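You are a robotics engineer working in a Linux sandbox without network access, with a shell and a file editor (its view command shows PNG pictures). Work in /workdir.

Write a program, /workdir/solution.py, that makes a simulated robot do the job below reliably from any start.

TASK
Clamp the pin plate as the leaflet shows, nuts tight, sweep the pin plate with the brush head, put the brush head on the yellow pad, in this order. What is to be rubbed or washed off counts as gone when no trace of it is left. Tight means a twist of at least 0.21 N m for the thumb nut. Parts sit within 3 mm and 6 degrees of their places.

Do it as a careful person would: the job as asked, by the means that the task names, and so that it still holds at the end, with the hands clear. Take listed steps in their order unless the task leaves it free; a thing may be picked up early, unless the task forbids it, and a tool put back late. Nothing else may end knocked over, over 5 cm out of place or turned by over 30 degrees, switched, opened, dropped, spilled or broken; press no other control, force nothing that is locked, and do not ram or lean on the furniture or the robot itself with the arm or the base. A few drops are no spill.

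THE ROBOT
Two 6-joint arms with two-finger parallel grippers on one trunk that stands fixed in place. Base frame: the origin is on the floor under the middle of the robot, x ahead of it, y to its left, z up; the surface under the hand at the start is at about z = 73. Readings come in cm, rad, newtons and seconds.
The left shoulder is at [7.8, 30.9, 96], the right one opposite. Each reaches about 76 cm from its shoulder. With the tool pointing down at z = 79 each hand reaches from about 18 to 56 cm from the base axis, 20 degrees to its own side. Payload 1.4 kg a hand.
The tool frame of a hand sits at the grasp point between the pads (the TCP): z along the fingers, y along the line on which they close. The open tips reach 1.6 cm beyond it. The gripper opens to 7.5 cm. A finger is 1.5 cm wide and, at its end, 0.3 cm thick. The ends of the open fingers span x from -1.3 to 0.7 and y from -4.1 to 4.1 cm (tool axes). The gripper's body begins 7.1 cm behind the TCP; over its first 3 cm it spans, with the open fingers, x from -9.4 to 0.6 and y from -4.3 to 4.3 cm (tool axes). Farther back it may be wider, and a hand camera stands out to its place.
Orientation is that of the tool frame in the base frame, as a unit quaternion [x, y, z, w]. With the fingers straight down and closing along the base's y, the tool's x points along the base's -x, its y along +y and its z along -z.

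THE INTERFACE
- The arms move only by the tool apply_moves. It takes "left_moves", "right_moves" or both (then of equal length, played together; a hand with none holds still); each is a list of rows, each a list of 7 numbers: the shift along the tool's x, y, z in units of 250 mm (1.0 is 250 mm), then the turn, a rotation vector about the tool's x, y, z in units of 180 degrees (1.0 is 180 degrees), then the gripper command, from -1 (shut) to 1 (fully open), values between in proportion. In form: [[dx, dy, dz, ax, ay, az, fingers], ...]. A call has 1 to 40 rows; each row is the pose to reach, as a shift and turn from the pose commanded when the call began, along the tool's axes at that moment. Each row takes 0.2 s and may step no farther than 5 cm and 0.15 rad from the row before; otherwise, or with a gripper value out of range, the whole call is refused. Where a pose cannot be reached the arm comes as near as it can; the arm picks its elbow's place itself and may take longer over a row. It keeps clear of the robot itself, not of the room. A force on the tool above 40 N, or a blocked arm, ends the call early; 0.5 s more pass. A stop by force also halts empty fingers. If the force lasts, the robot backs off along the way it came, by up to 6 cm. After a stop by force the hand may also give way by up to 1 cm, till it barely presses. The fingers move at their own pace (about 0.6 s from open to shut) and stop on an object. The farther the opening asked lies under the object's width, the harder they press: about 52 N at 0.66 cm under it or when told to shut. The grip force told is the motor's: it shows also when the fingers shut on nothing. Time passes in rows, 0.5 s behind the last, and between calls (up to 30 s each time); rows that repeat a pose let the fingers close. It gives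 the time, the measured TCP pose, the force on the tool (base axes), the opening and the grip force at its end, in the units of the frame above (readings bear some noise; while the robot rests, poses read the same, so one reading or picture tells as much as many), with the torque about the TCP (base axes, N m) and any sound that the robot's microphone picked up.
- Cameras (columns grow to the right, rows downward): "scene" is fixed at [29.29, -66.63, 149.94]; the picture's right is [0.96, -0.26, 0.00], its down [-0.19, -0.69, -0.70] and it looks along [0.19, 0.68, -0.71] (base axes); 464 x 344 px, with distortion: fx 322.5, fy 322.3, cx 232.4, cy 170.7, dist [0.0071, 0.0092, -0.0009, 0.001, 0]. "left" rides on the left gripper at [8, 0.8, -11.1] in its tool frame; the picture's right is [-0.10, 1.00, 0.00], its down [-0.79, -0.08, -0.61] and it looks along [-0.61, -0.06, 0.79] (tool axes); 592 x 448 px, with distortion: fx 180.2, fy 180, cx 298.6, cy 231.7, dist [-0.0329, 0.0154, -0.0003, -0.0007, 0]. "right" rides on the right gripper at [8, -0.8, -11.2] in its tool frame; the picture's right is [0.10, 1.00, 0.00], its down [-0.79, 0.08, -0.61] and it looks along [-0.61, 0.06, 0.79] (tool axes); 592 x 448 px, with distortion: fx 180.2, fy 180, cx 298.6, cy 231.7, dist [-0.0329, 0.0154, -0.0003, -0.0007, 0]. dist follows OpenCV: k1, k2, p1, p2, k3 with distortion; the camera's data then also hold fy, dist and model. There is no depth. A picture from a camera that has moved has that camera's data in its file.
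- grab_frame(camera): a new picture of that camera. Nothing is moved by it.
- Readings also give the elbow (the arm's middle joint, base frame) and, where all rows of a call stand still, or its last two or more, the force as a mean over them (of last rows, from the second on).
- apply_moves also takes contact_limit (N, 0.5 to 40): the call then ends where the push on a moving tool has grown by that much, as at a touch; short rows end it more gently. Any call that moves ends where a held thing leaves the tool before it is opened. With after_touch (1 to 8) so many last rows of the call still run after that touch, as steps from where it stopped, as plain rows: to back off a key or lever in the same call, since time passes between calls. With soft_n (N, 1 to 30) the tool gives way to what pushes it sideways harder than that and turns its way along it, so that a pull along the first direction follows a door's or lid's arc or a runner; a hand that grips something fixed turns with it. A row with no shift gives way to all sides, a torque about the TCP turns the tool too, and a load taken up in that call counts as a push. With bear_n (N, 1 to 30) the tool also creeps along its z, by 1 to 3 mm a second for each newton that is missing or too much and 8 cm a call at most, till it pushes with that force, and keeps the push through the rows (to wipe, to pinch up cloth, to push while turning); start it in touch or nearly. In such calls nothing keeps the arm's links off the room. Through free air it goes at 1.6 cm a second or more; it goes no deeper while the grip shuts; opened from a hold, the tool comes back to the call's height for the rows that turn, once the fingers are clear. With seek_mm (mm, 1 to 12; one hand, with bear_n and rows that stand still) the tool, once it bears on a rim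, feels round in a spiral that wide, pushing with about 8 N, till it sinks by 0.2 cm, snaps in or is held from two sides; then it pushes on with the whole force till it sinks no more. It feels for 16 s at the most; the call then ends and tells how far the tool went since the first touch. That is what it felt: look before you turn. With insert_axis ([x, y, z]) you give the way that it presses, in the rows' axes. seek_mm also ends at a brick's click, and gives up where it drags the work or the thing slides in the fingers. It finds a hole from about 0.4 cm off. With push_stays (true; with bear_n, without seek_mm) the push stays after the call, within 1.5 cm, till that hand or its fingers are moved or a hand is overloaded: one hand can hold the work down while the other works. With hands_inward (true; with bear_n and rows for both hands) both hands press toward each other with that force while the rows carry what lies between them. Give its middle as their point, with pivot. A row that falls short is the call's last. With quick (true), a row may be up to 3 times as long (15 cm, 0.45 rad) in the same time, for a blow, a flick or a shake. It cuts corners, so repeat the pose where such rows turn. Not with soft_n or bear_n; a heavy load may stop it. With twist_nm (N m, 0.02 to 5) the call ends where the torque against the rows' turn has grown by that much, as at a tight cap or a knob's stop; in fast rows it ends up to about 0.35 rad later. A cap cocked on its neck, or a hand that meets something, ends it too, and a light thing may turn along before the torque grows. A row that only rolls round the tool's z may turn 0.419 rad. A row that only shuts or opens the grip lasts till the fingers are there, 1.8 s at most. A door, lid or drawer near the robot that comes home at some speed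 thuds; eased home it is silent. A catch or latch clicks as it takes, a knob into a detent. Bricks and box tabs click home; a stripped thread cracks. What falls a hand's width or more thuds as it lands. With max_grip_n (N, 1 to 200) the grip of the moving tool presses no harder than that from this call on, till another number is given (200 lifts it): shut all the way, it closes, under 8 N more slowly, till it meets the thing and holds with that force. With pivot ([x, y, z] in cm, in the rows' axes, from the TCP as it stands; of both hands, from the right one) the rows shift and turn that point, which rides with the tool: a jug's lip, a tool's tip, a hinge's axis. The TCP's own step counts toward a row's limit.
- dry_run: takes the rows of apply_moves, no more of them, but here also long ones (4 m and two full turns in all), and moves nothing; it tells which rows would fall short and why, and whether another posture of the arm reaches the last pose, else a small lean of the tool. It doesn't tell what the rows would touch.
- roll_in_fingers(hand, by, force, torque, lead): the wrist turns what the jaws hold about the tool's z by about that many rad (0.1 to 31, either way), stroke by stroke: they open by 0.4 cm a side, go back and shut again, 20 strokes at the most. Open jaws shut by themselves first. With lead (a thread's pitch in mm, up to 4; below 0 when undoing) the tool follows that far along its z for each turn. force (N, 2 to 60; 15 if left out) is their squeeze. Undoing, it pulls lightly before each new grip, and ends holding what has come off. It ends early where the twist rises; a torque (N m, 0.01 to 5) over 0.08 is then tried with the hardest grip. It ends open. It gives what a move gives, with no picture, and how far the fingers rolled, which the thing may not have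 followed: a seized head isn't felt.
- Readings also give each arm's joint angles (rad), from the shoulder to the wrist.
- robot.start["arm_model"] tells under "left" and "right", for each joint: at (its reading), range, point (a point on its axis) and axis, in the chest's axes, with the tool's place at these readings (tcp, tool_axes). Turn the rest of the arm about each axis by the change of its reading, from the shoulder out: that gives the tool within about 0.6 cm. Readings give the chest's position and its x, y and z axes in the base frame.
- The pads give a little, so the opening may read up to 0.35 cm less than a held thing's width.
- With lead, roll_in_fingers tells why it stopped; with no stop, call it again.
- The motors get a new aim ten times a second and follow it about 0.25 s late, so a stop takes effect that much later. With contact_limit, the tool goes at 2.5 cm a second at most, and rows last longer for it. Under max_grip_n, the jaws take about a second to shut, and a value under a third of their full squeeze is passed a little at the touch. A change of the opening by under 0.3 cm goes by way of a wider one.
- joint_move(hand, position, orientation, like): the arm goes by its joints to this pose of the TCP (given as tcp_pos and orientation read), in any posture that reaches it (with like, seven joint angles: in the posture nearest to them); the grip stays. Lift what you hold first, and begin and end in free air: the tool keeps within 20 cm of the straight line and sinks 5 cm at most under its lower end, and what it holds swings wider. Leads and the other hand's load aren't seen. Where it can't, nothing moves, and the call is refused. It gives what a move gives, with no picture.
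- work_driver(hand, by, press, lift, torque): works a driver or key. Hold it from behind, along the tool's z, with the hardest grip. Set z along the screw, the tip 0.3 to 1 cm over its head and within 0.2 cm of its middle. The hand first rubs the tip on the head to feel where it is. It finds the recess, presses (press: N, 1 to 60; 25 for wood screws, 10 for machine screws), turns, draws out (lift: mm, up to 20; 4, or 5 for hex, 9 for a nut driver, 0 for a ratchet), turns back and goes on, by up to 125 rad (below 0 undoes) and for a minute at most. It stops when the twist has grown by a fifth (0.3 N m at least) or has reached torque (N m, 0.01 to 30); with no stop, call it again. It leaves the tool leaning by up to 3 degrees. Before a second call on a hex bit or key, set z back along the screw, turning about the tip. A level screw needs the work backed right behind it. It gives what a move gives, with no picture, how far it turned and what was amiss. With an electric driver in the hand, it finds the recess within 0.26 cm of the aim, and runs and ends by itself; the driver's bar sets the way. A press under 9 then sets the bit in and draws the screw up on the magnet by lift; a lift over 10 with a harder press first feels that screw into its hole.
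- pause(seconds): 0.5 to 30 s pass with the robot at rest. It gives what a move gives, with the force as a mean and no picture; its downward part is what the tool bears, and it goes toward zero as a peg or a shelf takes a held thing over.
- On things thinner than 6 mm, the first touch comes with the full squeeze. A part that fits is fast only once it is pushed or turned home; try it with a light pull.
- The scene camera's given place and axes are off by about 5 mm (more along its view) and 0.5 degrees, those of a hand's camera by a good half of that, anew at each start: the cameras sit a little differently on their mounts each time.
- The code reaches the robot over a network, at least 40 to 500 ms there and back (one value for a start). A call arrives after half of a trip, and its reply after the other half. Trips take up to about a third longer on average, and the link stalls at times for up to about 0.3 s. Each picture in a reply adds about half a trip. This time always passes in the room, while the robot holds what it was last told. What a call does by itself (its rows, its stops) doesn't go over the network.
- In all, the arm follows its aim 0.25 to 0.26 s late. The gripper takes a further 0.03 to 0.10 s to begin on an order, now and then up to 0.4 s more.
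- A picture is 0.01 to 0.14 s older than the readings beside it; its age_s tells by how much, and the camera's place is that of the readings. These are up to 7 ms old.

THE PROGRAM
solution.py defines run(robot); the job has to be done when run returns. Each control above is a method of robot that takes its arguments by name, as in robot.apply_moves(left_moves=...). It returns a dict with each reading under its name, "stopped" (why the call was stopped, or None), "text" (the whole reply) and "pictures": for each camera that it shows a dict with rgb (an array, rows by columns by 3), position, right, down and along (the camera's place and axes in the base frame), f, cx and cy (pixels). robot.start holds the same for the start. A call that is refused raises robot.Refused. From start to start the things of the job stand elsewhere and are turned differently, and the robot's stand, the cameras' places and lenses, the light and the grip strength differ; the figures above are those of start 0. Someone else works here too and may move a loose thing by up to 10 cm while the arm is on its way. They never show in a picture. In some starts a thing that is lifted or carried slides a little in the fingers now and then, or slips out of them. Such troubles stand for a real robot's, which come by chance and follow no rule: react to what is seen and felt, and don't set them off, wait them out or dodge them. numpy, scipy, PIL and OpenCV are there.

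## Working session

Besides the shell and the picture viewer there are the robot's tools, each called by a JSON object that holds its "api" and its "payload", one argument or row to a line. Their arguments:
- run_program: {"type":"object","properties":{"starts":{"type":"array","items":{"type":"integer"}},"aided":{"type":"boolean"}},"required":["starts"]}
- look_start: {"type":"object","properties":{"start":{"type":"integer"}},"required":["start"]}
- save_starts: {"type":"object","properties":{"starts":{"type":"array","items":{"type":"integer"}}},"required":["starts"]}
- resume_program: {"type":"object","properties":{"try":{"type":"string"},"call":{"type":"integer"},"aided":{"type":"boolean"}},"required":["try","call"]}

Start 0 reads:
time: 0.0
left_tcp_pos: [27.92, 43.62, 100.61]
left_orientation: [-0.003, 1.0, 0.005, -0.001]
left_force: [0.0, 0.0, 0.0]
left_moment: [-0.02, -0.01, -0.03]
left_opening: 7.49
left_finger_force: 0.0
left_joint angles: [-0.471, 0.093, 0.0, 1.627, 1.419, 1.581, -0.468]
left_elbow: [9.89, 32.01, 122.29]
right_tcp_pos: [30.24, -14.07, 100.76]
right_orientation: [-0.003, 1.0, 0.004, 0.001]
right_force: [-0.3, -0.1, -0.1]
right_moment: [0.0, 0.06, -0.02]
right_opening: 7.49
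right_finger_force: 0.1
right_joint angles: [0.504, 0.215, 0.0, 1.478, 1.445, 1.564, 0.499]
right_elbow: [12.69, -26.29, 121.8]
chest position: [-0.0, -0.0, 96.0]
chest axes: [[1.0, 0.0004, 0.0], [-0.0004, 1.0, 0.0], [0.0, 0.0, 1.0]]
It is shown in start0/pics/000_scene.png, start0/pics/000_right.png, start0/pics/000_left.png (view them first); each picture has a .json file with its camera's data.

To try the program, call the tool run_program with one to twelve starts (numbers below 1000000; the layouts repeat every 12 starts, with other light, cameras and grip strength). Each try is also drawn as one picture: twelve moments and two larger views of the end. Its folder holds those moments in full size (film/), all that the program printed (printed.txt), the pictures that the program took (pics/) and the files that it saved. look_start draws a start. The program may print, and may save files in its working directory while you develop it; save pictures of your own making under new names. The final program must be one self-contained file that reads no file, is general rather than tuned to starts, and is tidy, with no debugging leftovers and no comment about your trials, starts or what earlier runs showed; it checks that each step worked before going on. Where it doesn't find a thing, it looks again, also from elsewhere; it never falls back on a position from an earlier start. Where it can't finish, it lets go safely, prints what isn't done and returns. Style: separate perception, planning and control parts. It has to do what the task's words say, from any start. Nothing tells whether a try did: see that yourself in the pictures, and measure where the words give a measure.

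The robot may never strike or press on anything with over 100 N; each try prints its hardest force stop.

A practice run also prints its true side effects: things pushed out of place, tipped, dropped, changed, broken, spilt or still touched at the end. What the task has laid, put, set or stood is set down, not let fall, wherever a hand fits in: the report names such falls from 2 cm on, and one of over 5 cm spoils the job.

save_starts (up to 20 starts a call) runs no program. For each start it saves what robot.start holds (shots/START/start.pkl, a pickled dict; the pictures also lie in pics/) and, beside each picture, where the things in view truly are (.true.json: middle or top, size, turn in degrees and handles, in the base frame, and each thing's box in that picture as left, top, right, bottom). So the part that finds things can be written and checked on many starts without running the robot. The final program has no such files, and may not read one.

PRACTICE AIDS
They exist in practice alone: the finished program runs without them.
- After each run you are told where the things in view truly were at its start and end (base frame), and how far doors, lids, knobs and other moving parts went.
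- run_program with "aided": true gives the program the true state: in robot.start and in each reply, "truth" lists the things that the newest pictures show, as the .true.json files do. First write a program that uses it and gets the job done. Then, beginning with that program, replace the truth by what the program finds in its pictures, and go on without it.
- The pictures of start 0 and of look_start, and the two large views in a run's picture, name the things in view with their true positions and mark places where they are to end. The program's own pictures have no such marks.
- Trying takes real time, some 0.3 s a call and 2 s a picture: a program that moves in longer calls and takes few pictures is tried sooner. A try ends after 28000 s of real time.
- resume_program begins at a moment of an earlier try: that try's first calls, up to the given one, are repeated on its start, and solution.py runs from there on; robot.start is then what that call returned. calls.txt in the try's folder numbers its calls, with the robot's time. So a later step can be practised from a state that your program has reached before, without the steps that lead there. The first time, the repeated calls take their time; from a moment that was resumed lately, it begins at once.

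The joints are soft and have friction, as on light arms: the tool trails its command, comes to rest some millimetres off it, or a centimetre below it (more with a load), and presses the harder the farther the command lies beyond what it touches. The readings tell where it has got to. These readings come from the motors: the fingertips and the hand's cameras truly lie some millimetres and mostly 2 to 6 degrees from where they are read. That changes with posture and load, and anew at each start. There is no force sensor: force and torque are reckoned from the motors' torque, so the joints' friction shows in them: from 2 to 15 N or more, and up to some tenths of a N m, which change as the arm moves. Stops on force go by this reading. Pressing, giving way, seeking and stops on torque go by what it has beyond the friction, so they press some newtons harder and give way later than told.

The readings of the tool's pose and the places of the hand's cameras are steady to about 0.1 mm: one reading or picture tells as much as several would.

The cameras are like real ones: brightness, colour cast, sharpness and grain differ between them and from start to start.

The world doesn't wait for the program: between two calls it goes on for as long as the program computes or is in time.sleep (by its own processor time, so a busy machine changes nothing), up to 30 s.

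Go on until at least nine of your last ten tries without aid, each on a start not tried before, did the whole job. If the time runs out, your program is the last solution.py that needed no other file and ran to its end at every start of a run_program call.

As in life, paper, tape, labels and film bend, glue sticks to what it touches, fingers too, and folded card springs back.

```bash
cd /workdir; ls -laR . | head -50; cat start0/pics/*.json; nproc; free -g
```

```text
.:
total 16
drwxr-xr-x  4 agent agent 4096 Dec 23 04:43 .
drwxr-xr-x 22 root  root  4096 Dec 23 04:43 ..
drwxr-xr-x  2 agent agent 4096 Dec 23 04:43 pics
drwxr-xr-x  3 agent agent 4096 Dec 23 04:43 start0

./pics:
total 8
drwxr-xr-x 2 agent agent 4096 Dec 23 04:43 .
drwxr-xr-x 4 agent agent 4096 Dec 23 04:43 ..

./start0:
total 12
drwxr-xr-x 3 agent agent 4096 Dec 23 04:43 .
drwxr-xr-x 4 agent agent 4096 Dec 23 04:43 ..
drwxr-xr-x 2 agent agent 4096 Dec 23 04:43 pics

./start0/pics:
total 976
drwxr-xr-x 2 agent agent   4096 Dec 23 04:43 .
drwxr-xr-x 3 agent agent   4096 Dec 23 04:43 ..
-rw-r--r-- 1 agent agent    275 Jan  1  1970 000_left.json
-rw-r--r-- 1 agent agent 358731 Jan  1  1970 000_left.png
-rw-r--r-- 1 agent agent    274 Jan  1  1970 000_right.json
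-rw-r--r-- 1 agent agent 344646 Jan  1  1970 000_right.png
-rw-r--r-- 1 agent agent    273 Jan  1  1970 000_scene.json
-rw-r--r-- 1 agent agent 269780 Jan  1  1970 000_scene.png
{"position": [19.8, 44.29, 111.71], "right": [0.0932, 0.9956, 0.0104], "down": [0.7884, -0.0802, 0.6099], "along": [0.608, -0.0486, -0.7924], "f": 180.2, "cx": 298.6, "cy": 231.7, "fy": 180.0, "dist": [-0.0329, 0.0154, -0.0003, -0.0007, 0], "model": "radial", "age_s": 0.031}{"position": [22.21, -15.1, 111.86], "right": [-0.1017, 0.9948, 0.0075], "down": [0.7864, 0.0758, 0.6131], "along": [0.6093, 0.0683, -0.79], "f": 180.2, "cx": 298.6, "cy": 231.7, "fy": 180.0, "dist": [-0.0329, 0.0154, -0.0003, -0.0007, 0], "model": "radial", "age_s": 0.031}{"position": [29.29, -66.63, 149.94], "right": [0.9647, -0.2633, 0.0], "down": [-0.1872, -0.686, -0.7031], "along": [0.1851, 0.6783, -0.7111], "f": 322.5, "cx": 232.4, "cy": 170.7, "fy": 322.3, "dist": [0.0071, 0.0092, -0.0009, 0.001, 0], "model": "radial", "age_s": 0.113}2
               total        used        free      shared  buff/cache   available
Mem:               3           0           3           0           0           3
Swap:              0           0           0
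```

View /workdir/start0/pics/000_scene.png

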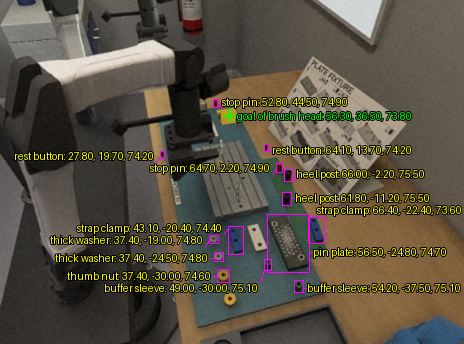

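View /workdir/start0/pics/000_right.png

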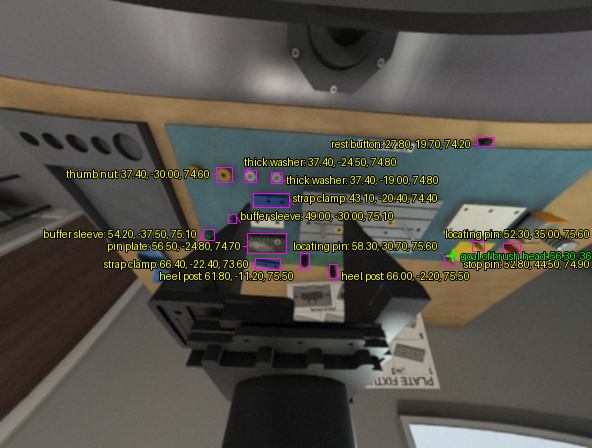

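View /workdir/start0/pics/000_left.png

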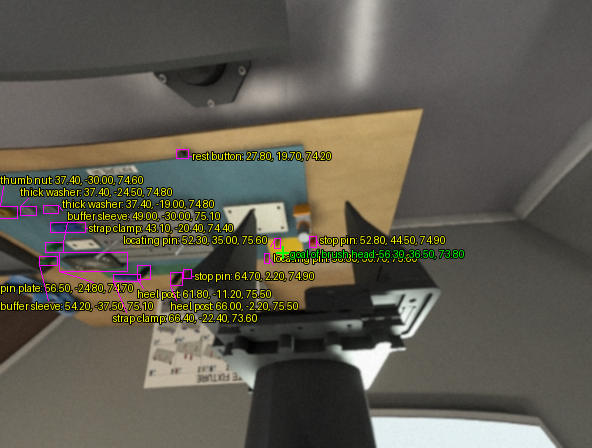

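{"api": "save_starts", "payload": {
  "starts": [0,1,2,3,4,5,6,7,8,9,10,11]
}}

```text
shots/0: start.pkl, pics/000_scene.true.json, pics/000_right.true.json, pics/000_left.true.json
shots/1: start.pkl, pics/000_scene.true.json, pics/000_right.true.json, pics/000_left.true.json
shots/2: start.pkl, pics/000_scene.true.json, pics/000_right.true.json, pics/000_left.true.json
shots/3: start.pkl, pics/000_scene.true.json, pics/000_right.true.json, pics/000_left.true.json
shots/4: start.pkl, pics/000_scene.true.json, pics/000_right.true.json, pics/000_left.true.json
shots/5: start.pkl, pics/000_scene.true.json, pics/000_right.true.json, pics/000_left.true.json
shots/6: start.pkl, pics/000_scene.true.json, pics/000_right.true.json, pics/000_left.true.json
shots/7: start.pkl, pics/000_scene.true.json, pics/000_right.true.json, pics/000_left.true.json
shots/8: start.pkl, pics/000_scene.true.json, pics/000_right.true.json, pics/000_left.true.json
shots/9: start.pkl, pics/000_scene.true.json, pics/000_right.true.json, pics/000_left.true.json
shots/10: start.pkl, pics/000_scene.true.json, pics/000_right.true.json, pics/000_left.true.json
shots/11: start.pkl, pics/000_scene.true.json, pics/000_right.true.json, pics/000_left.true.json
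```

```bash
cd /workdir; ls -R shots/0; cat shots/0/pics/000_scene.true.json; echo; python3 -c "
import pickle
d=pickle.load(open('shots/0/start.pkl','rb'))
for k,v in d.items():
    if k=='pictures':
        for c,p in v.items():
            print(c,{a:(b if a!='rgb' else b.shape) for a,b in p.items()})
    else: print(k,v)
"; python3 -V; pip list 2>/dev/null
```

```text
shots/0:
pics
start.pkl

shots/0/pics:
000_left.json
000_left.png
000_left.true.json
000_right.json
000_right.png
000_right.true.json
000_scene.json
000_scene.png
000_scene.true.json
{"time_s": 0.0, "things": [{"name": "locating pin", "centre": [58.3, 30.7, 75.6], "size": [1.4, 1.4, 3.6], "yaw": 150.0, "tilt": 0, "foot_top_z": [73.8, 77.4]}, {"name": "locating pin", "centre": [52.3, 35.0, 75.6], "size": [1.4, 1.4, 3.6], "yaw": 34.0, "tilt": 0, "foot_top_z": [73.8, 77.4]}, {"name": "rest button", "centre": [27.8, 19.7, 74.2], "size": [1.4, 1.4, 2.4], "yaw": -18.0, "tilt": 0, "foot_top_z": [73.0, 75.4], "box": [160, 151, 164, 158]}, {"name": "rest button", "centre": [64.1, 13.7, 74.2], "size": [1.4, 1.4, 2.4], "yaw": 35.0, "tilt": 0, "foot_top_z": [73.0, 75.4], "box": [264, 144, 268, 151]}, {"name": "stop pin", "centre": [52.8, 44.5, 74.9], "size": [1.9, 1.9, 3.9], "yaw": -1.0, "tilt": 0, "foot_top_z": [73.0, 76.9], "box": [213, 99, 218, 107]}, {"name": "stop pin", "centre": [64.7, 2.2, 74.9], "size": [1.9, 1.9, 3.9], "yaw": 43.0, "tilt": 0, "foot_top_z": [73.0, 76.9], "box": [276, 163, 282, 172]}, {"name": "pin plate", "centre": [56.5, -24.8, 74.7], "size": [16.0, 5.6, 1.8], "yaw": -90.0, "tilt": 0, "foot_top_z": [73.8, 75.6], "box": [267, 214, 309, 272]}, {"name": "heel post", "centre": [61.8, -11.2, 75.5], "size": [2.2, 2.2, 5.0], "yaw": 66.0, "tilt": 0, "foot_top_z": [73.0, 78.0], "box": [282, 192,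 291, 205]}, {"name": "buffer sleeve", "centre": [49.0, -30.0, 75.1], "size": [1.8, 1.8, 2.6], "yaw": -90.0, "tilt": 0, "foot_top_z": [73.8, 76.4], "box": [264, 259, 271, 270]}, {"name": "strap clamp", "centre": [43.1, -20.4, 74.4], "size": [7.8, 2.3, 1.2], "yaw": 90.0, "tilt": 0, "foot_top_z": [73.8, 75.0], "box": [228, 226, 243, 254]}, {"name": "thick washer", "centre": [37.4, -19.0, 74.8], "size": [2.3, 2.3, 0.5], "yaw": -90.0, "tilt": 0, "foot_top_z": [74.6, 75.1], "box": [209, 235, 218, 243]}, {"name": "heel post", "centre": [66.0, -2.2, 75.5], "size": [2.2, 2.2, 5.0], "yaw": 174.0, "tilt": 0, "foot_top_z": [73.0, 78.0], "box": [284, 169, 292, 181]}, {"name": "buffer sleeve", "centre": [54.2, -37.5, 75.1], "size": [1.8, 1.8, 2.6], "yaw": -123.0, "tilt": 0, "foot_top_z": [73.8, 76.4], "box": [294, 280, 303, 292]}, {"name": "strap clamp", "centre": [66.4, -22.4, 73.6], "size": [7.8, 2.3, 1.2], "yaw": 81.0, "tilt": 0, "foot_top_z": [73.0, 74.2], "box": [308, 217, 324, 243]}, {"name": "thick washer", "centre": [37.4, -24.5, 74.8], "size": [2.3, 2.3, 0.5], "yaw": -90.0, "tilt": 0, "foot_top_z": [74.6, 75.1], "box": [214, 252, 223, 261]}, {"name": "thumb nut", "centre": [37.4, -30.0, 74.6], "size": [2.9, 2.9, 1.6], "yaw": -90.0, "tilt": 0, "foot_top_z": [73.8, 75.4], "box": [217, 269, 229, 282]}]}
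stopped None
text time: 0.0
left_tcp_pos: [27.92, 43.62, 100.61]
left_orientation: [-0.003, 1.0, 0.005, -0.001]
left_force: [0.0, 0.0, 0.0]
left_moment: [-0.02, -0.01, -0.03]
left_opening: 7.49
left_finger_force: 0.0
left_joint angles: [-0.471, 0.093, 0.0, 1.627, 1.419, 1.581, -0.468]
left_elbow: [9.89, 32.01, 122.29]
right_tcp_pos: [30.24, -14.07, 100.76]
right_orientation: [-0.003, 1.0, 0.004, 0.001]
right_force: [-0.3, -0.1, -0.1]
right_moment: [0.0, 0.06, -0.02]
right_opening: 7.49
right_finger_force: 0.1
right_joint angles: [0.504, 0.215, 0.0, 1.478, 1.445, 1.564, 0.499]
right_elbow: [12.69, -26.29, 121.8]
chest position: [-0.0, -0.0, 96.0]
chest axes: [[1.0, 0.0004, 0.0], [-0.0004, 1.0, 0.0], [0.0, 0.0, 1.0]]
time 0.0
left_tcp_pos [27.92, 43.62, 100.61]
left_orientation [-0.003, 1.0, 0.005, -0.001]
left_force [0.0, 0.0, 0.0]
left_moment [-0.02, -0.01, -0.03]
left_opening 7.49
left_finger_force 0.0
left_joint angles [-0.471, 0.093, 0.0, 1.627, 1.419, 1.581, -0.468]
left_elbow [9.89, 32.01, 122.29]
right_tcp_pos [30.24, -14.07, 100.76]
right_orientation [-0.003, 1.0, 0.004, 0.001]
right_force [-0.3, -0.1, -0.1]
right_moment [0.0, 0.06, -0.02]
right_opening 7.49
right_finger_force 0.1
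right_joint angles [0.504, 0.215, 0.0, 1.478, 1.445, 1.564, 0.499]
right_elbow [12.69, -26.29, 121.8]
chest position [-0.0, -0.0, 96.0]
chest axes [[1.0, 0.0004, 0.0], [-0.0004, 1.0, 0.0], [0.0, 0.0, 1.0]]
scene {'position': array([ 29.29, -66.63, 149.94]), 'right': array([ 0.9647, -0.2633,  0.    ]), 'down': array([-0.1872, -0.686 , -0.7031]), 'along': array([ 0.1851,  0.6783, -0.7111]), 'f': 322.5, 'cx': 232.4, 'cy': 170.7, 'fy': 322.3, 'dist': array([ 0.0071,  0.0092, -0.0009,  0.001 ,  0.    ]), 'model': 'radial', 'age_s': 0.113, 'rgb': (344, 464, 3)}
right {'position': array([ 22.21, -15.1 , 111.86]), 'right': array([-0.1017,  0.9948,  0.0075]), 'down': array([0.7864, 0.0758, 0.6131]), 'along': array([ 0.6093,  0.0683, -0.79  ]), 'f': 180.2, 'cx': 298.6, 'cy': 231.7, 'fy': 180.0, 'dist': array([-0.0329,  0.0154, -0.0003, -0.0007,  0.    ]), 'model': 'radial', 'age_s': 0.031, 'rgb': (448, 592, 3)}
left {'position': array([ 19.8 ,  44.29, 111.71]), 'right': array([0.0932, 0.9956, 0.0104]), 'down': array([ 0.7884, -0.0802,  0.6099]), 'along': array([ 0.608 , -0.0486, -0.7924]), 'f': 180.2, 'cx': 298.6, 'cy': 231.7, 'fy': 180.0, 'dist': array([-0.0329,  0.0154, -0.0003, -0.0007,  0.    ]), 'model': 'radial', 'age_s': 0.031, 'rgb': (448, 592, 3)}
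arm_model {'left': {'at': [-0.47159, 0.0925, 0.0, 1.62612, 1.41878, 1.58109, -0.46722], 'range': [[-2.58309, 3.01942], [-1.53589, 2.05949], [0.0, 0.0], [0.03491, 3.05433], [-1.53589, 1.53589], [0.03491, 3.10669], [-2.05949, 2.05949]], 'point': [[6.0, 30.0, -4.09], [7.78, 30.91, 0.0], [7.78, 30.91, 0.0], [9.96, 32.02, 26.29], [32.33, 43.43, 28.61], [35.88, 45.24, 21.23], [32.35, 43.48, 17.68]], 'axis': [[0.0, 0.0, -1.0], [-0.4544, 0.8908, 0.0], [0.0, 0.0, 0.0], [-0.4544, 0.8908, 0.0], [-0.4544, 0.8908, 0.0], [0.8908, 0.4544, 0.0041], [0.001, -0.0109, 0.9999]], 'slides': [False, False, False, False, False, False, False], 'tcp': [27.94, 43.61, 4.59], 'tool_axes': [[-1.0, -0.0044, 0.001], [-0.0044, 0.9999, 0.011], [-0.001, 0.0109, -0.9999]]}, 'right': {'at': [0.50388, 0.21415, 0.0, 1.47829, 1.44443, 1.56416, 0.49986], 'range': [[-2.58309, 3.01942], [-1.53589, 2.05949], [0.0, 0.0], [0.03491, 3.05433], [-1.53589, 1.53589], [0.03491, 3.10669], [-2.05949, 2.05949]], 'point': [[6.0, -30.0, -4.09], [7.75, -29.03, 0.0], [7.75, -29.03, 0.0], [12.66, -26.32, 25.8], [34.59, -14.23, 28.78], [38.09, -12.31, 21.4], [34.63, -14.19, 17.85]], 'axis': [[0.0, 0.0, 1.0], [-0.4829, 0.8757, 0.0], [0.0, 0.0, 0.0], [-0.4829, 0.8757, 0.0], [-0.4829, 0.8757, 0.0], [-0.8757, -0.4829, -0.0048], [0.001, 0.0081, -1.0]], 'slides': [False, False, False, False, False, False, False], 'tcp': [30.24, -14.1, 4.75], 'tool_axes': [[-1.0, -0.0042, -0.0011], [-0.0042, 1.0, 0.0081], [0.001, 0.0081, -1.0]]}}
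Python 3.13.15
```

```bash
cd /workdir; python3 -c "
import cv2,numpy,scipy,PIL
print(cv2.__version__,numpy.__version__,scipy.__version__,PIL.__version__)
import numpy as np
for s in range(0,12,4):
    ims=[cv2.resize(cv2.imread(f'shots/{i}/pics/000_scene.png'),None,fx=2,fy=2,interpolation=cv2.INTER_CUBIC) for i in range(s,s+4)]
    cv2.imwrite(f'pics/scene_{s}.png',np.vstack([np.hstack(ims[:2]),np.hstack(ims[2:])]))
"; python3 -c "import matplotlib; print(matplotlib.__version__)"; python3 -c "import torch"; python3 -c "import sklearn"; python3 -c "import skimage"; which gcc g++ cc clang
```

```text
4.12.0 2.3.5 1.16.1 12.3.0Traceback (most recent call last):
  File "<string>", line 1, in <module>
    import matplotlib; print(matplotlib.__version__)
    ^^^^^^^^^^^^^^^^^
ModuleNotFoundError: No module named 'matplotlib'
Traceback (most recent call last):
  File "<string>", line 1, in <module>
    import torch
ModuleNotFoundError: No module named 'torch'
Traceback (most recent call last):
  File "<string>", line 1, in <module>
    import sklearn
ModuleNotFoundError: No module named 'sklearn'
Traceback (most recent call last):
  File "<string>", line 1, in <module>
    import skimage
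ModuleNotFoundError: No module named 'skimage'
which: no gcc in (/usr/local/sbin:/usr/local/bin:/usr/sbin:/usr/bin:/sbin:/bin)
which: no g++ in (/usr/local/sbin:/usr/local/bin:/usr/sbin:/usr/bin:/sbin:/bin)
which: no cc in (/usr/local/sbin:/usr/local/bin:/usr/sbin:/usr/bin:/sbin:/bin)
which: no clang in (/usr/local/sbin:/usr/local/bin:/usr/sbin:/usr/bin:/sbin:/bin)
```

View /workdir/pics/scene_0.png

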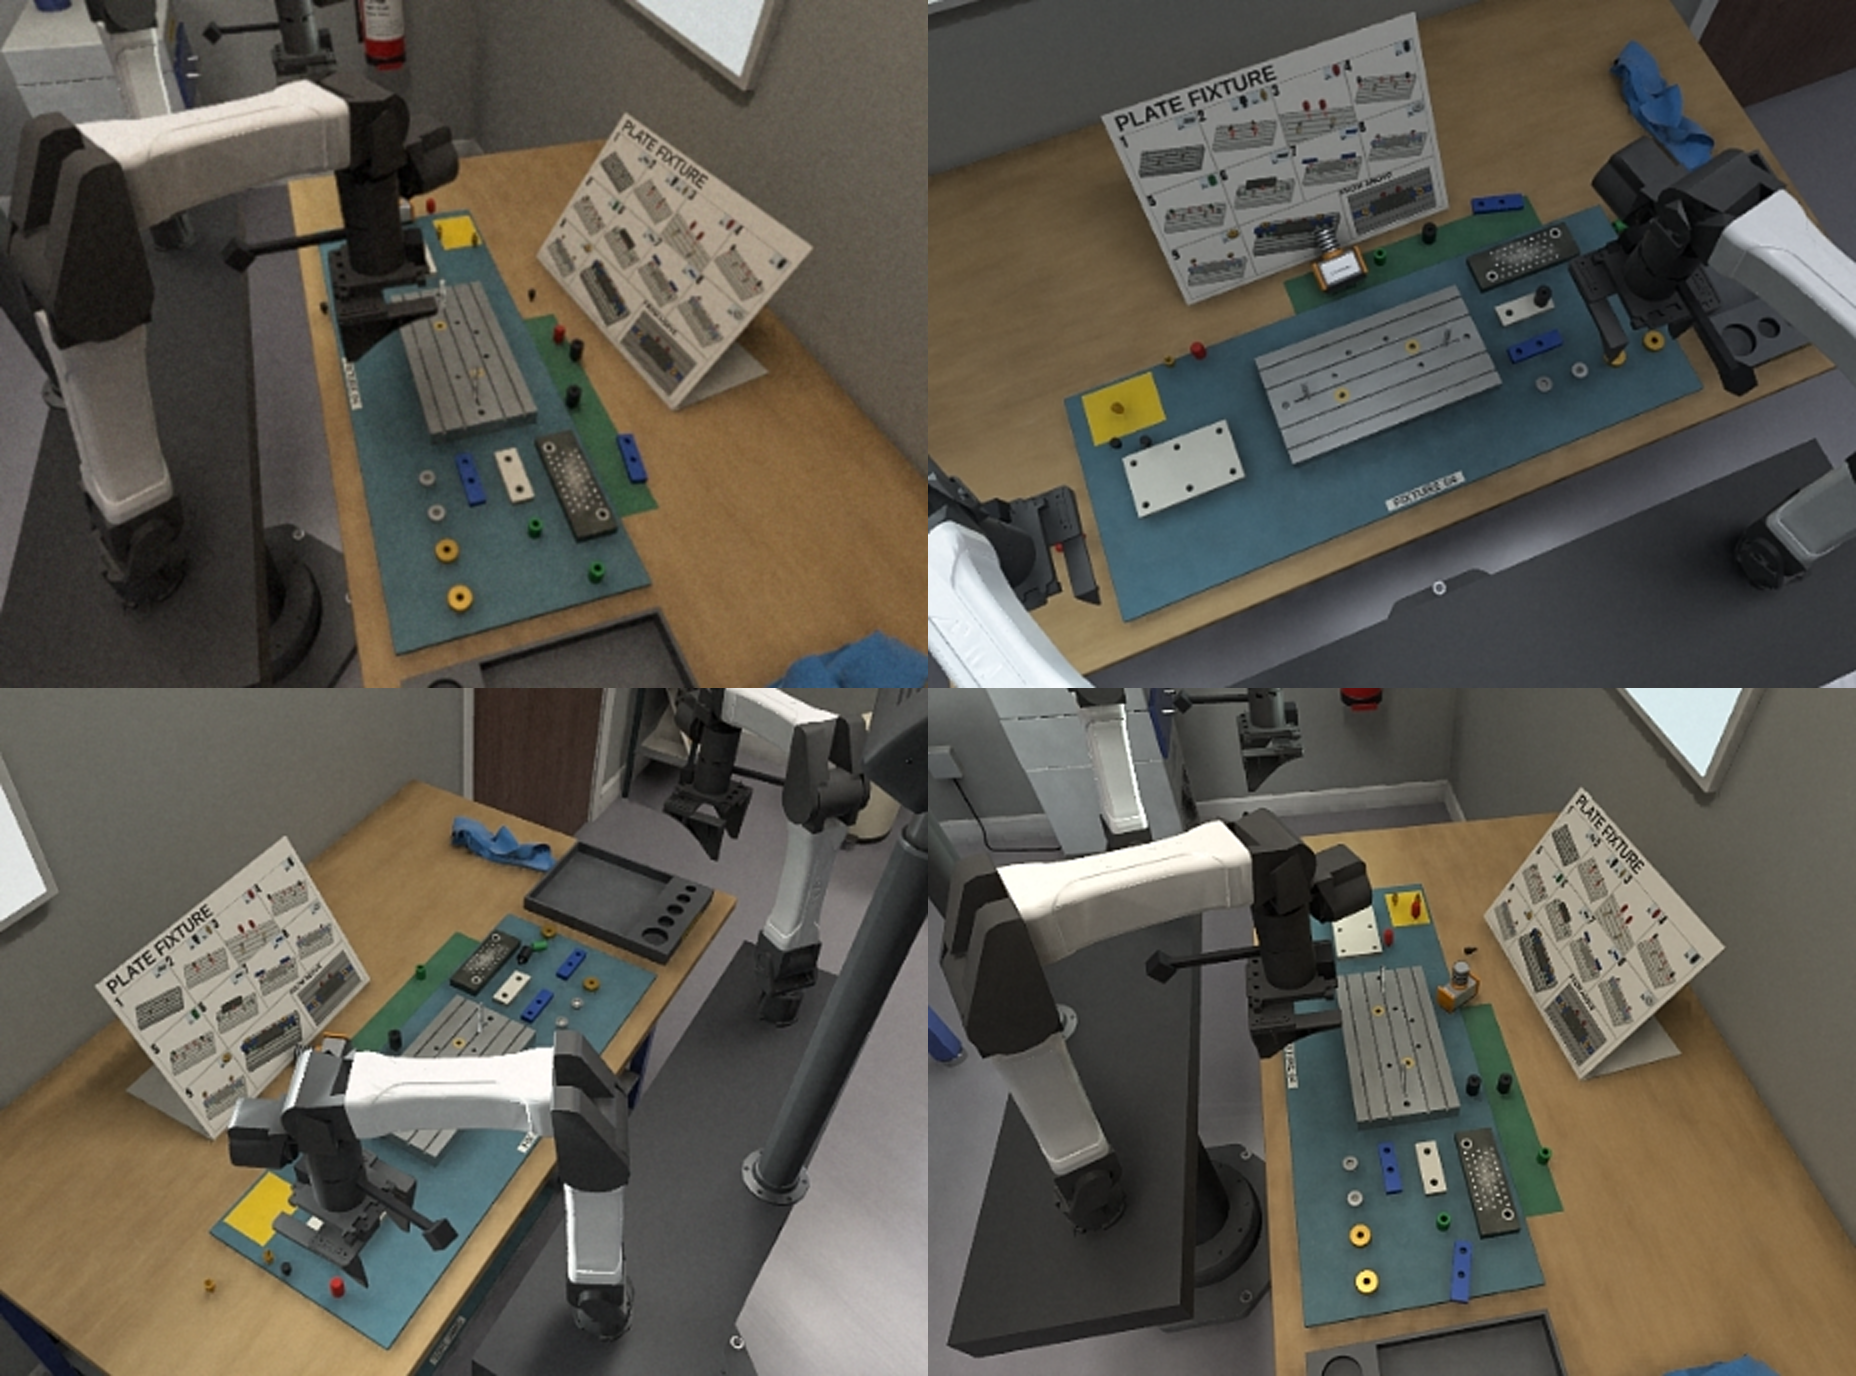

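View /workdir/pics/scene_4.png

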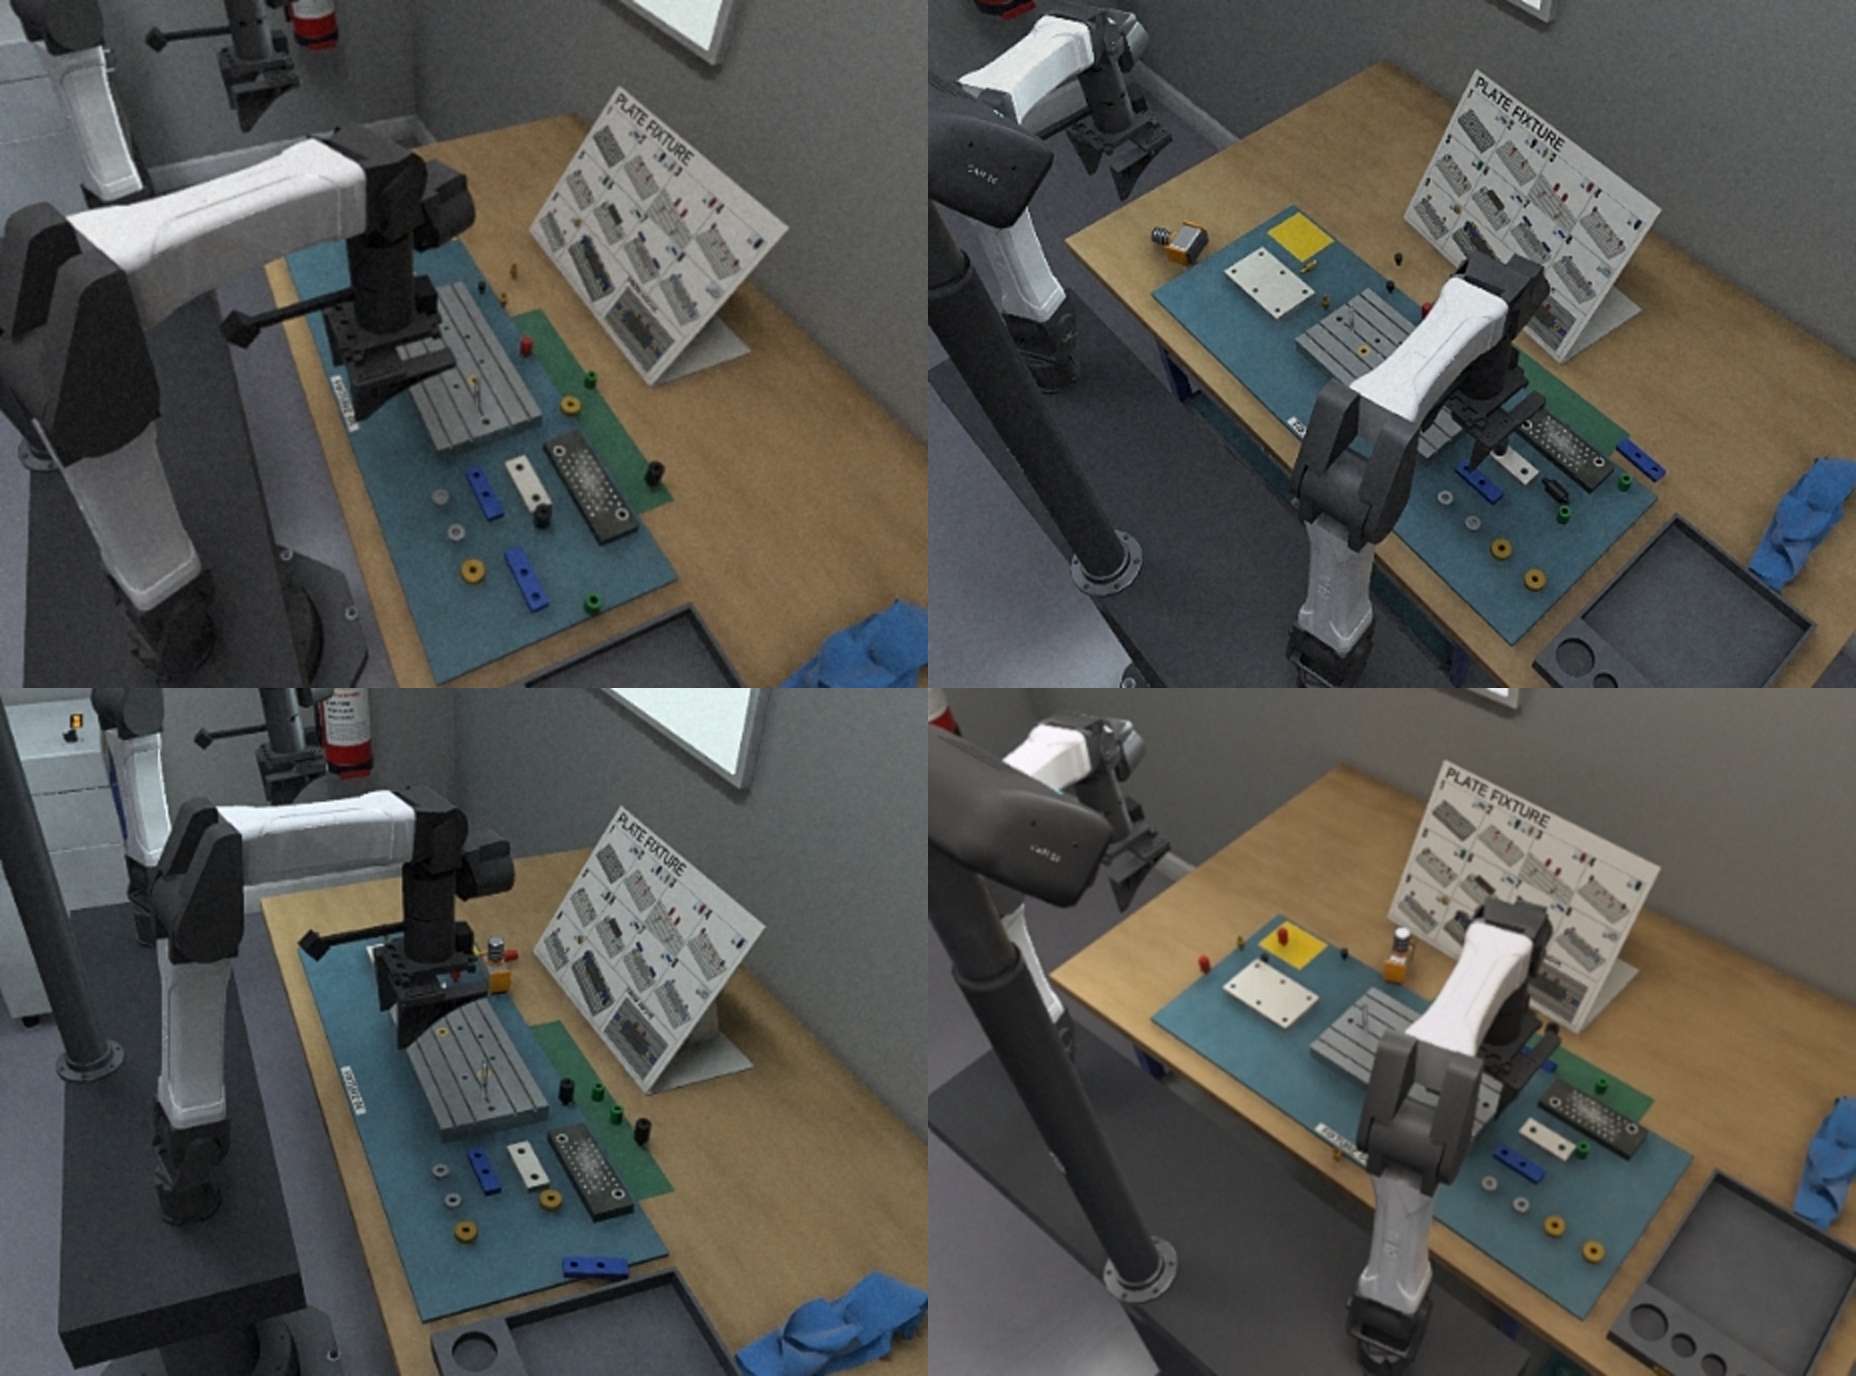

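View /workdir/pics/scene_8.png

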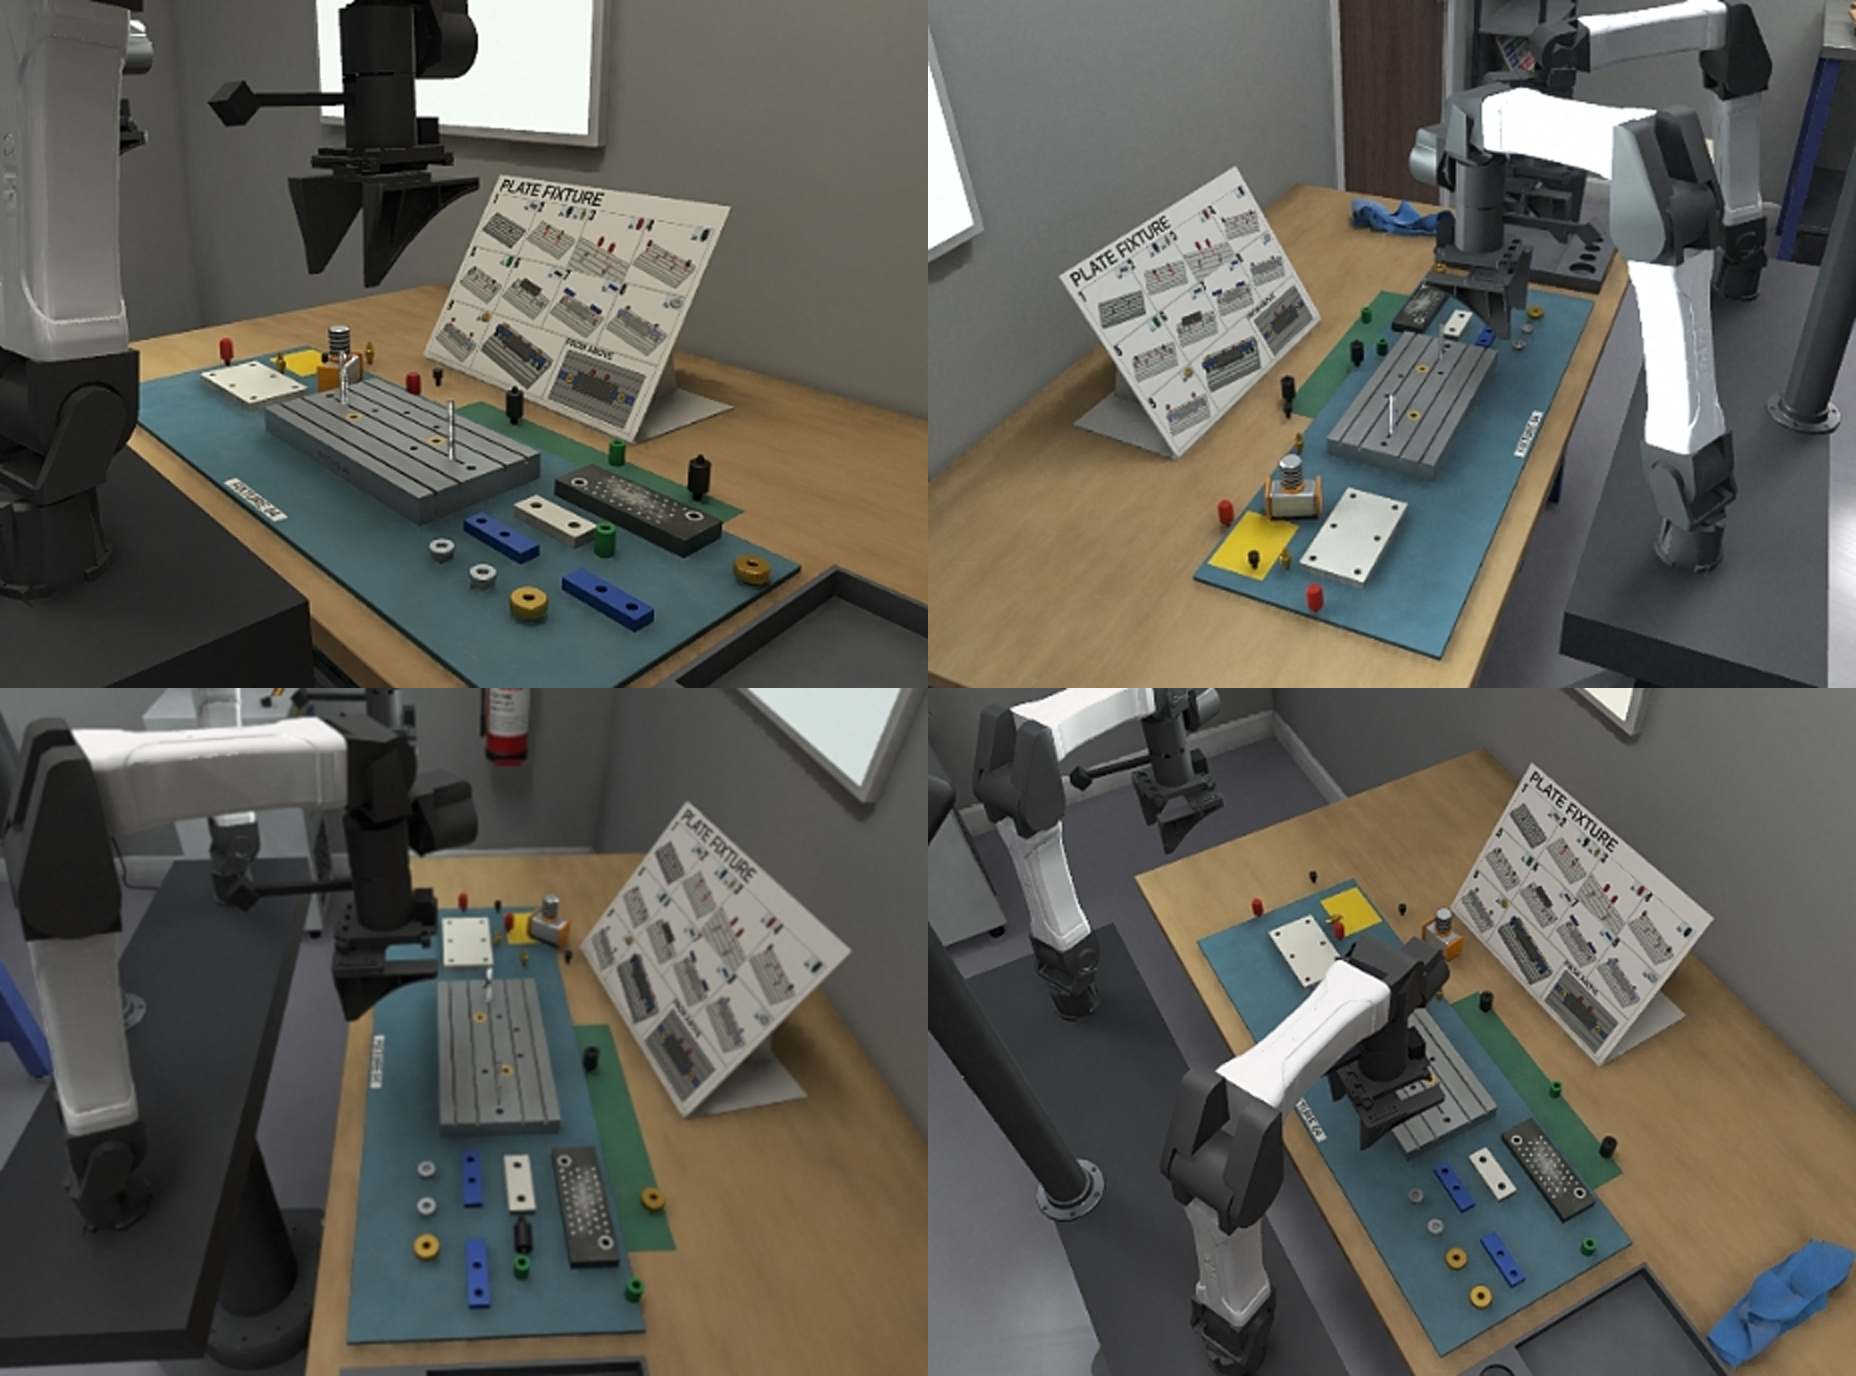

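```bash
cd /workdir; python3 -c "
import json,glob
for s in range(12):
    seen={}
    for c in ['scene','left','right']:
        d=json.load(open(f'shots/{s}/pics/000_{c}.true.json'))
        for k in d:
            if k not in('time_s','things'): print(k,d[k])
        for t in d['things']:
            seen[(t['name'],tuple(t.get('centre',t.get('top',[]))))]=t
    print('--',s, len(seen))
    if s<3:
      for k in sorted(seen):
        t=dict(seen[k]); t.pop('box',None); print(t)
"
```

```text
-- 0 16
{'name': 'buffer sleeve', 'centre': [49.0, -30.0, 75.1], 'size': [1.8, 1.8, 2.6], 'yaw': -90.0, 'tilt': 0, 'foot_top_z': [73.8, 76.4]}
{'name': 'buffer sleeve', 'centre': [54.2, -37.5, 75.1], 'size': [1.8, 1.8, 2.6], 'yaw': -123.0, 'tilt': 0, 'foot_top_z': [73.8, 76.4]}
{'name': 'heel post', 'centre': [61.8, -11.2, 75.5], 'size': [2.2, 2.2, 5.0], 'yaw': 66.0, 'tilt': 0, 'foot_top_z': [73.0, 78.0]}
{'name': 'heel post', 'centre': [66.0, -2.2, 75.5], 'size': [2.2, 2.2, 5.0], 'yaw': 174.0, 'tilt': 0, 'foot_top_z': [73.0, 78.0]}
{'name': 'locating pin', 'centre': [52.3, 35.0, 75.6], 'size': [1.4, 1.4, 3.6], 'yaw': 34.0, 'tilt': 0, 'foot_top_z': [73.8, 77.4]}
{'name': 'locating pin', 'centre': [58.3, 30.7, 75.6], 'size': [1.4, 1.4, 3.6], 'yaw': 150.0, 'tilt': 0, 'foot_top_z': [73.8, 77.4]}
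{'name': 'pin plate', 'centre': [56.5, -24.8, 74.7], 'size': [16.0, 5.6, 1.8], 'yaw': -90.0, 'tilt': 0, 'foot_top_z': [73.8, 75.6]}
{'name': 'rest button', 'centre': [27.8, 19.7, 74.2], 'size': [1.4, 1.4, 2.4], 'yaw': -18.0, 'tilt': 0, 'foot_top_z': [73.0, 75.4]}
{'name': 'rest button', 'centre': [64.1, 13.7, 74.2], 'size': [1.4, 1.4, 2.4], 'yaw': 35.0, 'tilt': 0, 'foot_top_z': [73.0, 75.4]}
{'name': 'stop pin', 'centre': [52.8, 44.5, 74.9], 'size': [1.9, 1.9, 3.9], 'yaw': -1.0, 'tilt': 0, 'foot_top_z': [73.0, 76.9]}
{'name': 'stop pin', 'centre': [64.7, 2.2, 74.9], 'size': [1.9, 1.9, 3.9], 'yaw': 43.0, 'tilt': 0, 'foot_top_z': [73.0, 76.9]}
{'name': 'strap clamp', 'centre': [43.1, -20.4, 74.4], 'size': [7.8, 2.3, 1.2], 'yaw': 90.0, 'tilt': 0, 'foot_top_z': [73.8, 75.0]}
{'name': 'strap clamp', 'centre': [66.4, -22.4, 73.6], 'size': [7.8, 2.3, 1.2], 'yaw': 81.0, 'tilt': 0, 'foot_top_z': [73.0, 74.2]}
{'name': 'thick washer', 'centre': [37.4, -24.5, 74.8], 'size': [2.3, 2.3, 0.5], 'yaw': -90.0, 'tilt': 0, 'foot_top_z': [74.6, 75.1]}
{'name': 'thick washer', 'centre': [37.4, -19.0, 74.8], 'size': [2.3, 2.3, 0.5], 'yaw': -90.0, 'tilt': 0, 'foot_top_z': [74.6, 75.1]}
{'name': 'thumb nut', 'centre': [37.4, -30.0, 74.6], 'size': [2.9, 2.9, 1.6], 'yaw': -90.0, 'tilt': 0, 'foot_top_z': [73.8, 75.4]}
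-- 1 16
{'name': 'buffer sleeve', 'centre': [56.3, -41.5, 73.8], 'size': [1.8, 1.8, 2.6], 'yaw': -177.0, 'tilt': 90, 'foot_top_z': [72.7, 75.0]}
{'name': 'buffer sleeve', 'centre': [64.7, -5.2, 74.3], 'size': [1.8, 1.8, 2.6], 'yaw': -165.0, 'tilt': 0, 'foot_top_z': [73.0, 75.6]}
{'name': 'heel post', 'centre': [49.0, -24.0, 76.4], 'size': [2.2, 2.2, 5.0], 'yaw': -90.0, 'tilt': 0, 'foot_top_z': [73.9, 78.9]}
{'name': 'heel post', 'centre': [64.8, -13.2, 75.5], 'size': [2.2, 2.2, 5.0], 'yaw': 7.0, 'tilt': 0, 'foot_top_z': [73.0, 78.0]}
{'name': 'locating pin', 'centre': [55.9, 36.9, 75.6], 'size': [1.4, 1.4, 3.6], 'yaw': -157.0, 'tilt': 0, 'foot_top_z': [73.8, 77.4]}
{'name': 'locating pin', 'centre': [59.8, 28.4, 75.6], 'size': [1.4, 1.4, 3.6], 'yaw': -164.0, 'tilt': 0, 'foot_top_z': [73.8, 77.4]}
{'name': 'pin plate', 'centre': [56.5, -24.8, 74.7], 'size': [16.0, 5.6, 1.8], 'yaw': -90.0, 'tilt': 0, 'foot_top_z': [73.8, 75.6]}
{'name': 'rest button', 'centre': [50.0, 34.6, 75.0], 'size': [1.4, 1.4, 2.4], 'yaw': 38.0, 'tilt': 0, 'foot_top_z': [73.8, 76.2]}
{'name': 'rest button', 'centre': [51.2, 38.4, 75.0], 'size': [1.4, 1.4, 2.4], 'yaw': -34.0, 'tilt': 0, 'foot_top_z': [73.8, 76.2]}
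{'name': 'stop pin', 'centre': [41.2, 47.5, 73.9], 'size': [1.9, 1.9, 3.9], 'yaw': 2.0, 'tilt': 90, 'foot_top_z': [72.6, 75.2]}
{'name': 'stop pin', 'centre': [59.6, 24.1, 75.7], 'size': [1.9, 1.9, 3.9], 'yaw': 114.0, 'tilt': 0, 'foot_top_z': [73.8, 77.7]}
{'name': 'strap clamp', 'centre': [43.1, -20.4, 74.4], 'size': [7.8, 2.3, 1.2], 'yaw': 90.0, 'tilt': 0, 'foot_top_z': [73.8, 75.0]}
{'name': 'strap clamp', 'centre': [66.7, -25.4, 73.6], 'size': [7.8, 2.3, 1.2], 'yaw': 75.0, 'tilt': 0, 'foot_top_z': [73.0, 74.2]}
{'name': 'thick washer', 'centre': [37.4, -24.5, 74.8], 'size': [2.3, 2.3, 0.5], 'yaw': -90.0, 'tilt': 0, 'foot_top_z': [74.6, 75.1]}
{'name': 'thick washer', 'centre': [37.4, -19.0, 74.8], 'size': [2.3, 2.3, 0.5], 'yaw': -90.0, 'tilt': 0, 'foot_top_z': [74.6, 75.1]}
{'name': 'thumb nut', 'centre': [37.4, -30.0, 74.6], 'size': [2.9, 2.9, 1.6], 'yaw': -90.0, 'tilt': 0, 'foot_top_z': [73.8, 75.4]}
-- 2 16
{'name': 'buffer sleeve', 'centre': [50.4, -33.9, 74.6], 'size': [1.8, 1.8, 2.6], 'yaw': 136.0, 'tilt': 90, 'foot_top_z': [73.5, 75.8]}
{'name': 'buffer sleeve', 'centre': [65.3, -16.3, 74.3], 'size': [1.8, 1.8, 2.6], 'yaw': -54.0, 'tilt': 0, 'foot_top_z': [73.0, 75.6]}
{'name': 'heel post', 'centre': [51.4, -30.1, 74.9], 'size': [2.2, 2.2, 5.0], 'yaw': -171.0, 'tilt': 90, 'foot_top_z': [73.6, 76.2]}
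{'name': 'heel post', 'centre': [58.3, 1.2, 76.3], 'size': [2.2, 2.2, 5.0], 'yaw': -6.0, 'tilt': 0, 'foot_top_z': [73.8, 78.8]}
{'name': 'locating pin', 'centre': [49.9, 42.9, 75.6], 'size': [1.4, 1.4, 3.6], 'yaw': -118.0, 'tilt': 0, 'foot_top_z': [73.8, 77.4]}
{'name': 'locating pin', 'centre': [54.2, 50.3, 74.8], 'size': [1.4, 1.4, 3.6], 'yaw': 153.0, 'tilt': 0, 'foot_top_z': [73.0, 76.6]}
{'name': 'pin plate', 'centre': [56.5, -24.8, 74.7], 'size': [16.0, 5.6, 1.8], 'yaw': -90.0, 'tilt': 0, 'foot_top_z': [73.8, 75.6]}
{'name': 'rest button', 'centre': [46.7, 42.9, 75.0], 'size': [1.4, 1.4, 2.4], 'yaw': -138.0, 'tilt': 0, 'foot_top_z': [73.8, 76.2]}
{'name': 'rest button', 'centre': [49.8, 28.1, 75.0], 'size': [1.4, 1.4, 2.4], 'yaw': 3.0, 'tilt': 0, 'foot_top_z': [73.8, 76.2]}
{'name': 'stop pin', 'centre': [38.8, 41.5, 75.7], 'size': [1.9, 1.9, 3.9], 'yaw': 159.0, 'tilt': 0, 'foot_top_z': [73.8, 77.7]}
{'name': 'stop pin', 'centre': [66.6, 25.4, 74.9], 'size': [1.9, 1.9, 3.9], 'yaw': 108.0, 'tilt': 0, 'foot_top_z': [73.0, 76.9]}
{'name': 'strap clamp', 'centre': [43.1, -33.1, 74.4], 'size': [7.8, 2.3, 1.2], 'yaw': -90.0, 'tilt': 0, 'foot_top_z': [73.8, 75.0]}
{'name': 'strap clamp', 'centre': [43.1, -20.4, 74.4], 'size': [7.8, 2.3, 1.2], 'yaw': 90.0, 'tilt': 0, 'foot_top_z': [73.8, 75.0]}
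{'name': 'thick washer', 'centre': [37.4, -24.5, 74.8], 'size': [2.3, 2.3, 0.5], 'yaw': -90.0, 'tilt': 0, 'foot_top_z': [74.6, 75.1]}
{'name': 'thick washer', 'centre': [37.4, -19.0, 74.8], 'size': [2.3, 2.3, 0.5], 'yaw': -90.0, 'tilt': 0, 'foot_top_z': [74.6, 75.1]}
{'name': 'thumb nut', 'centre': [37.4, -30.0, 74.6], 'size': [2.9, 2.9, 1.6], 'yaw': -90.0, 'tilt': 0, 'foot_top_z': [73.8, 75.4]}
-- 3 16
-- 4 16
-- 5 16
-- 6 16
-- 7 16
-- 8 16
-- 9 16
-- 10 16
-- 11 16
```

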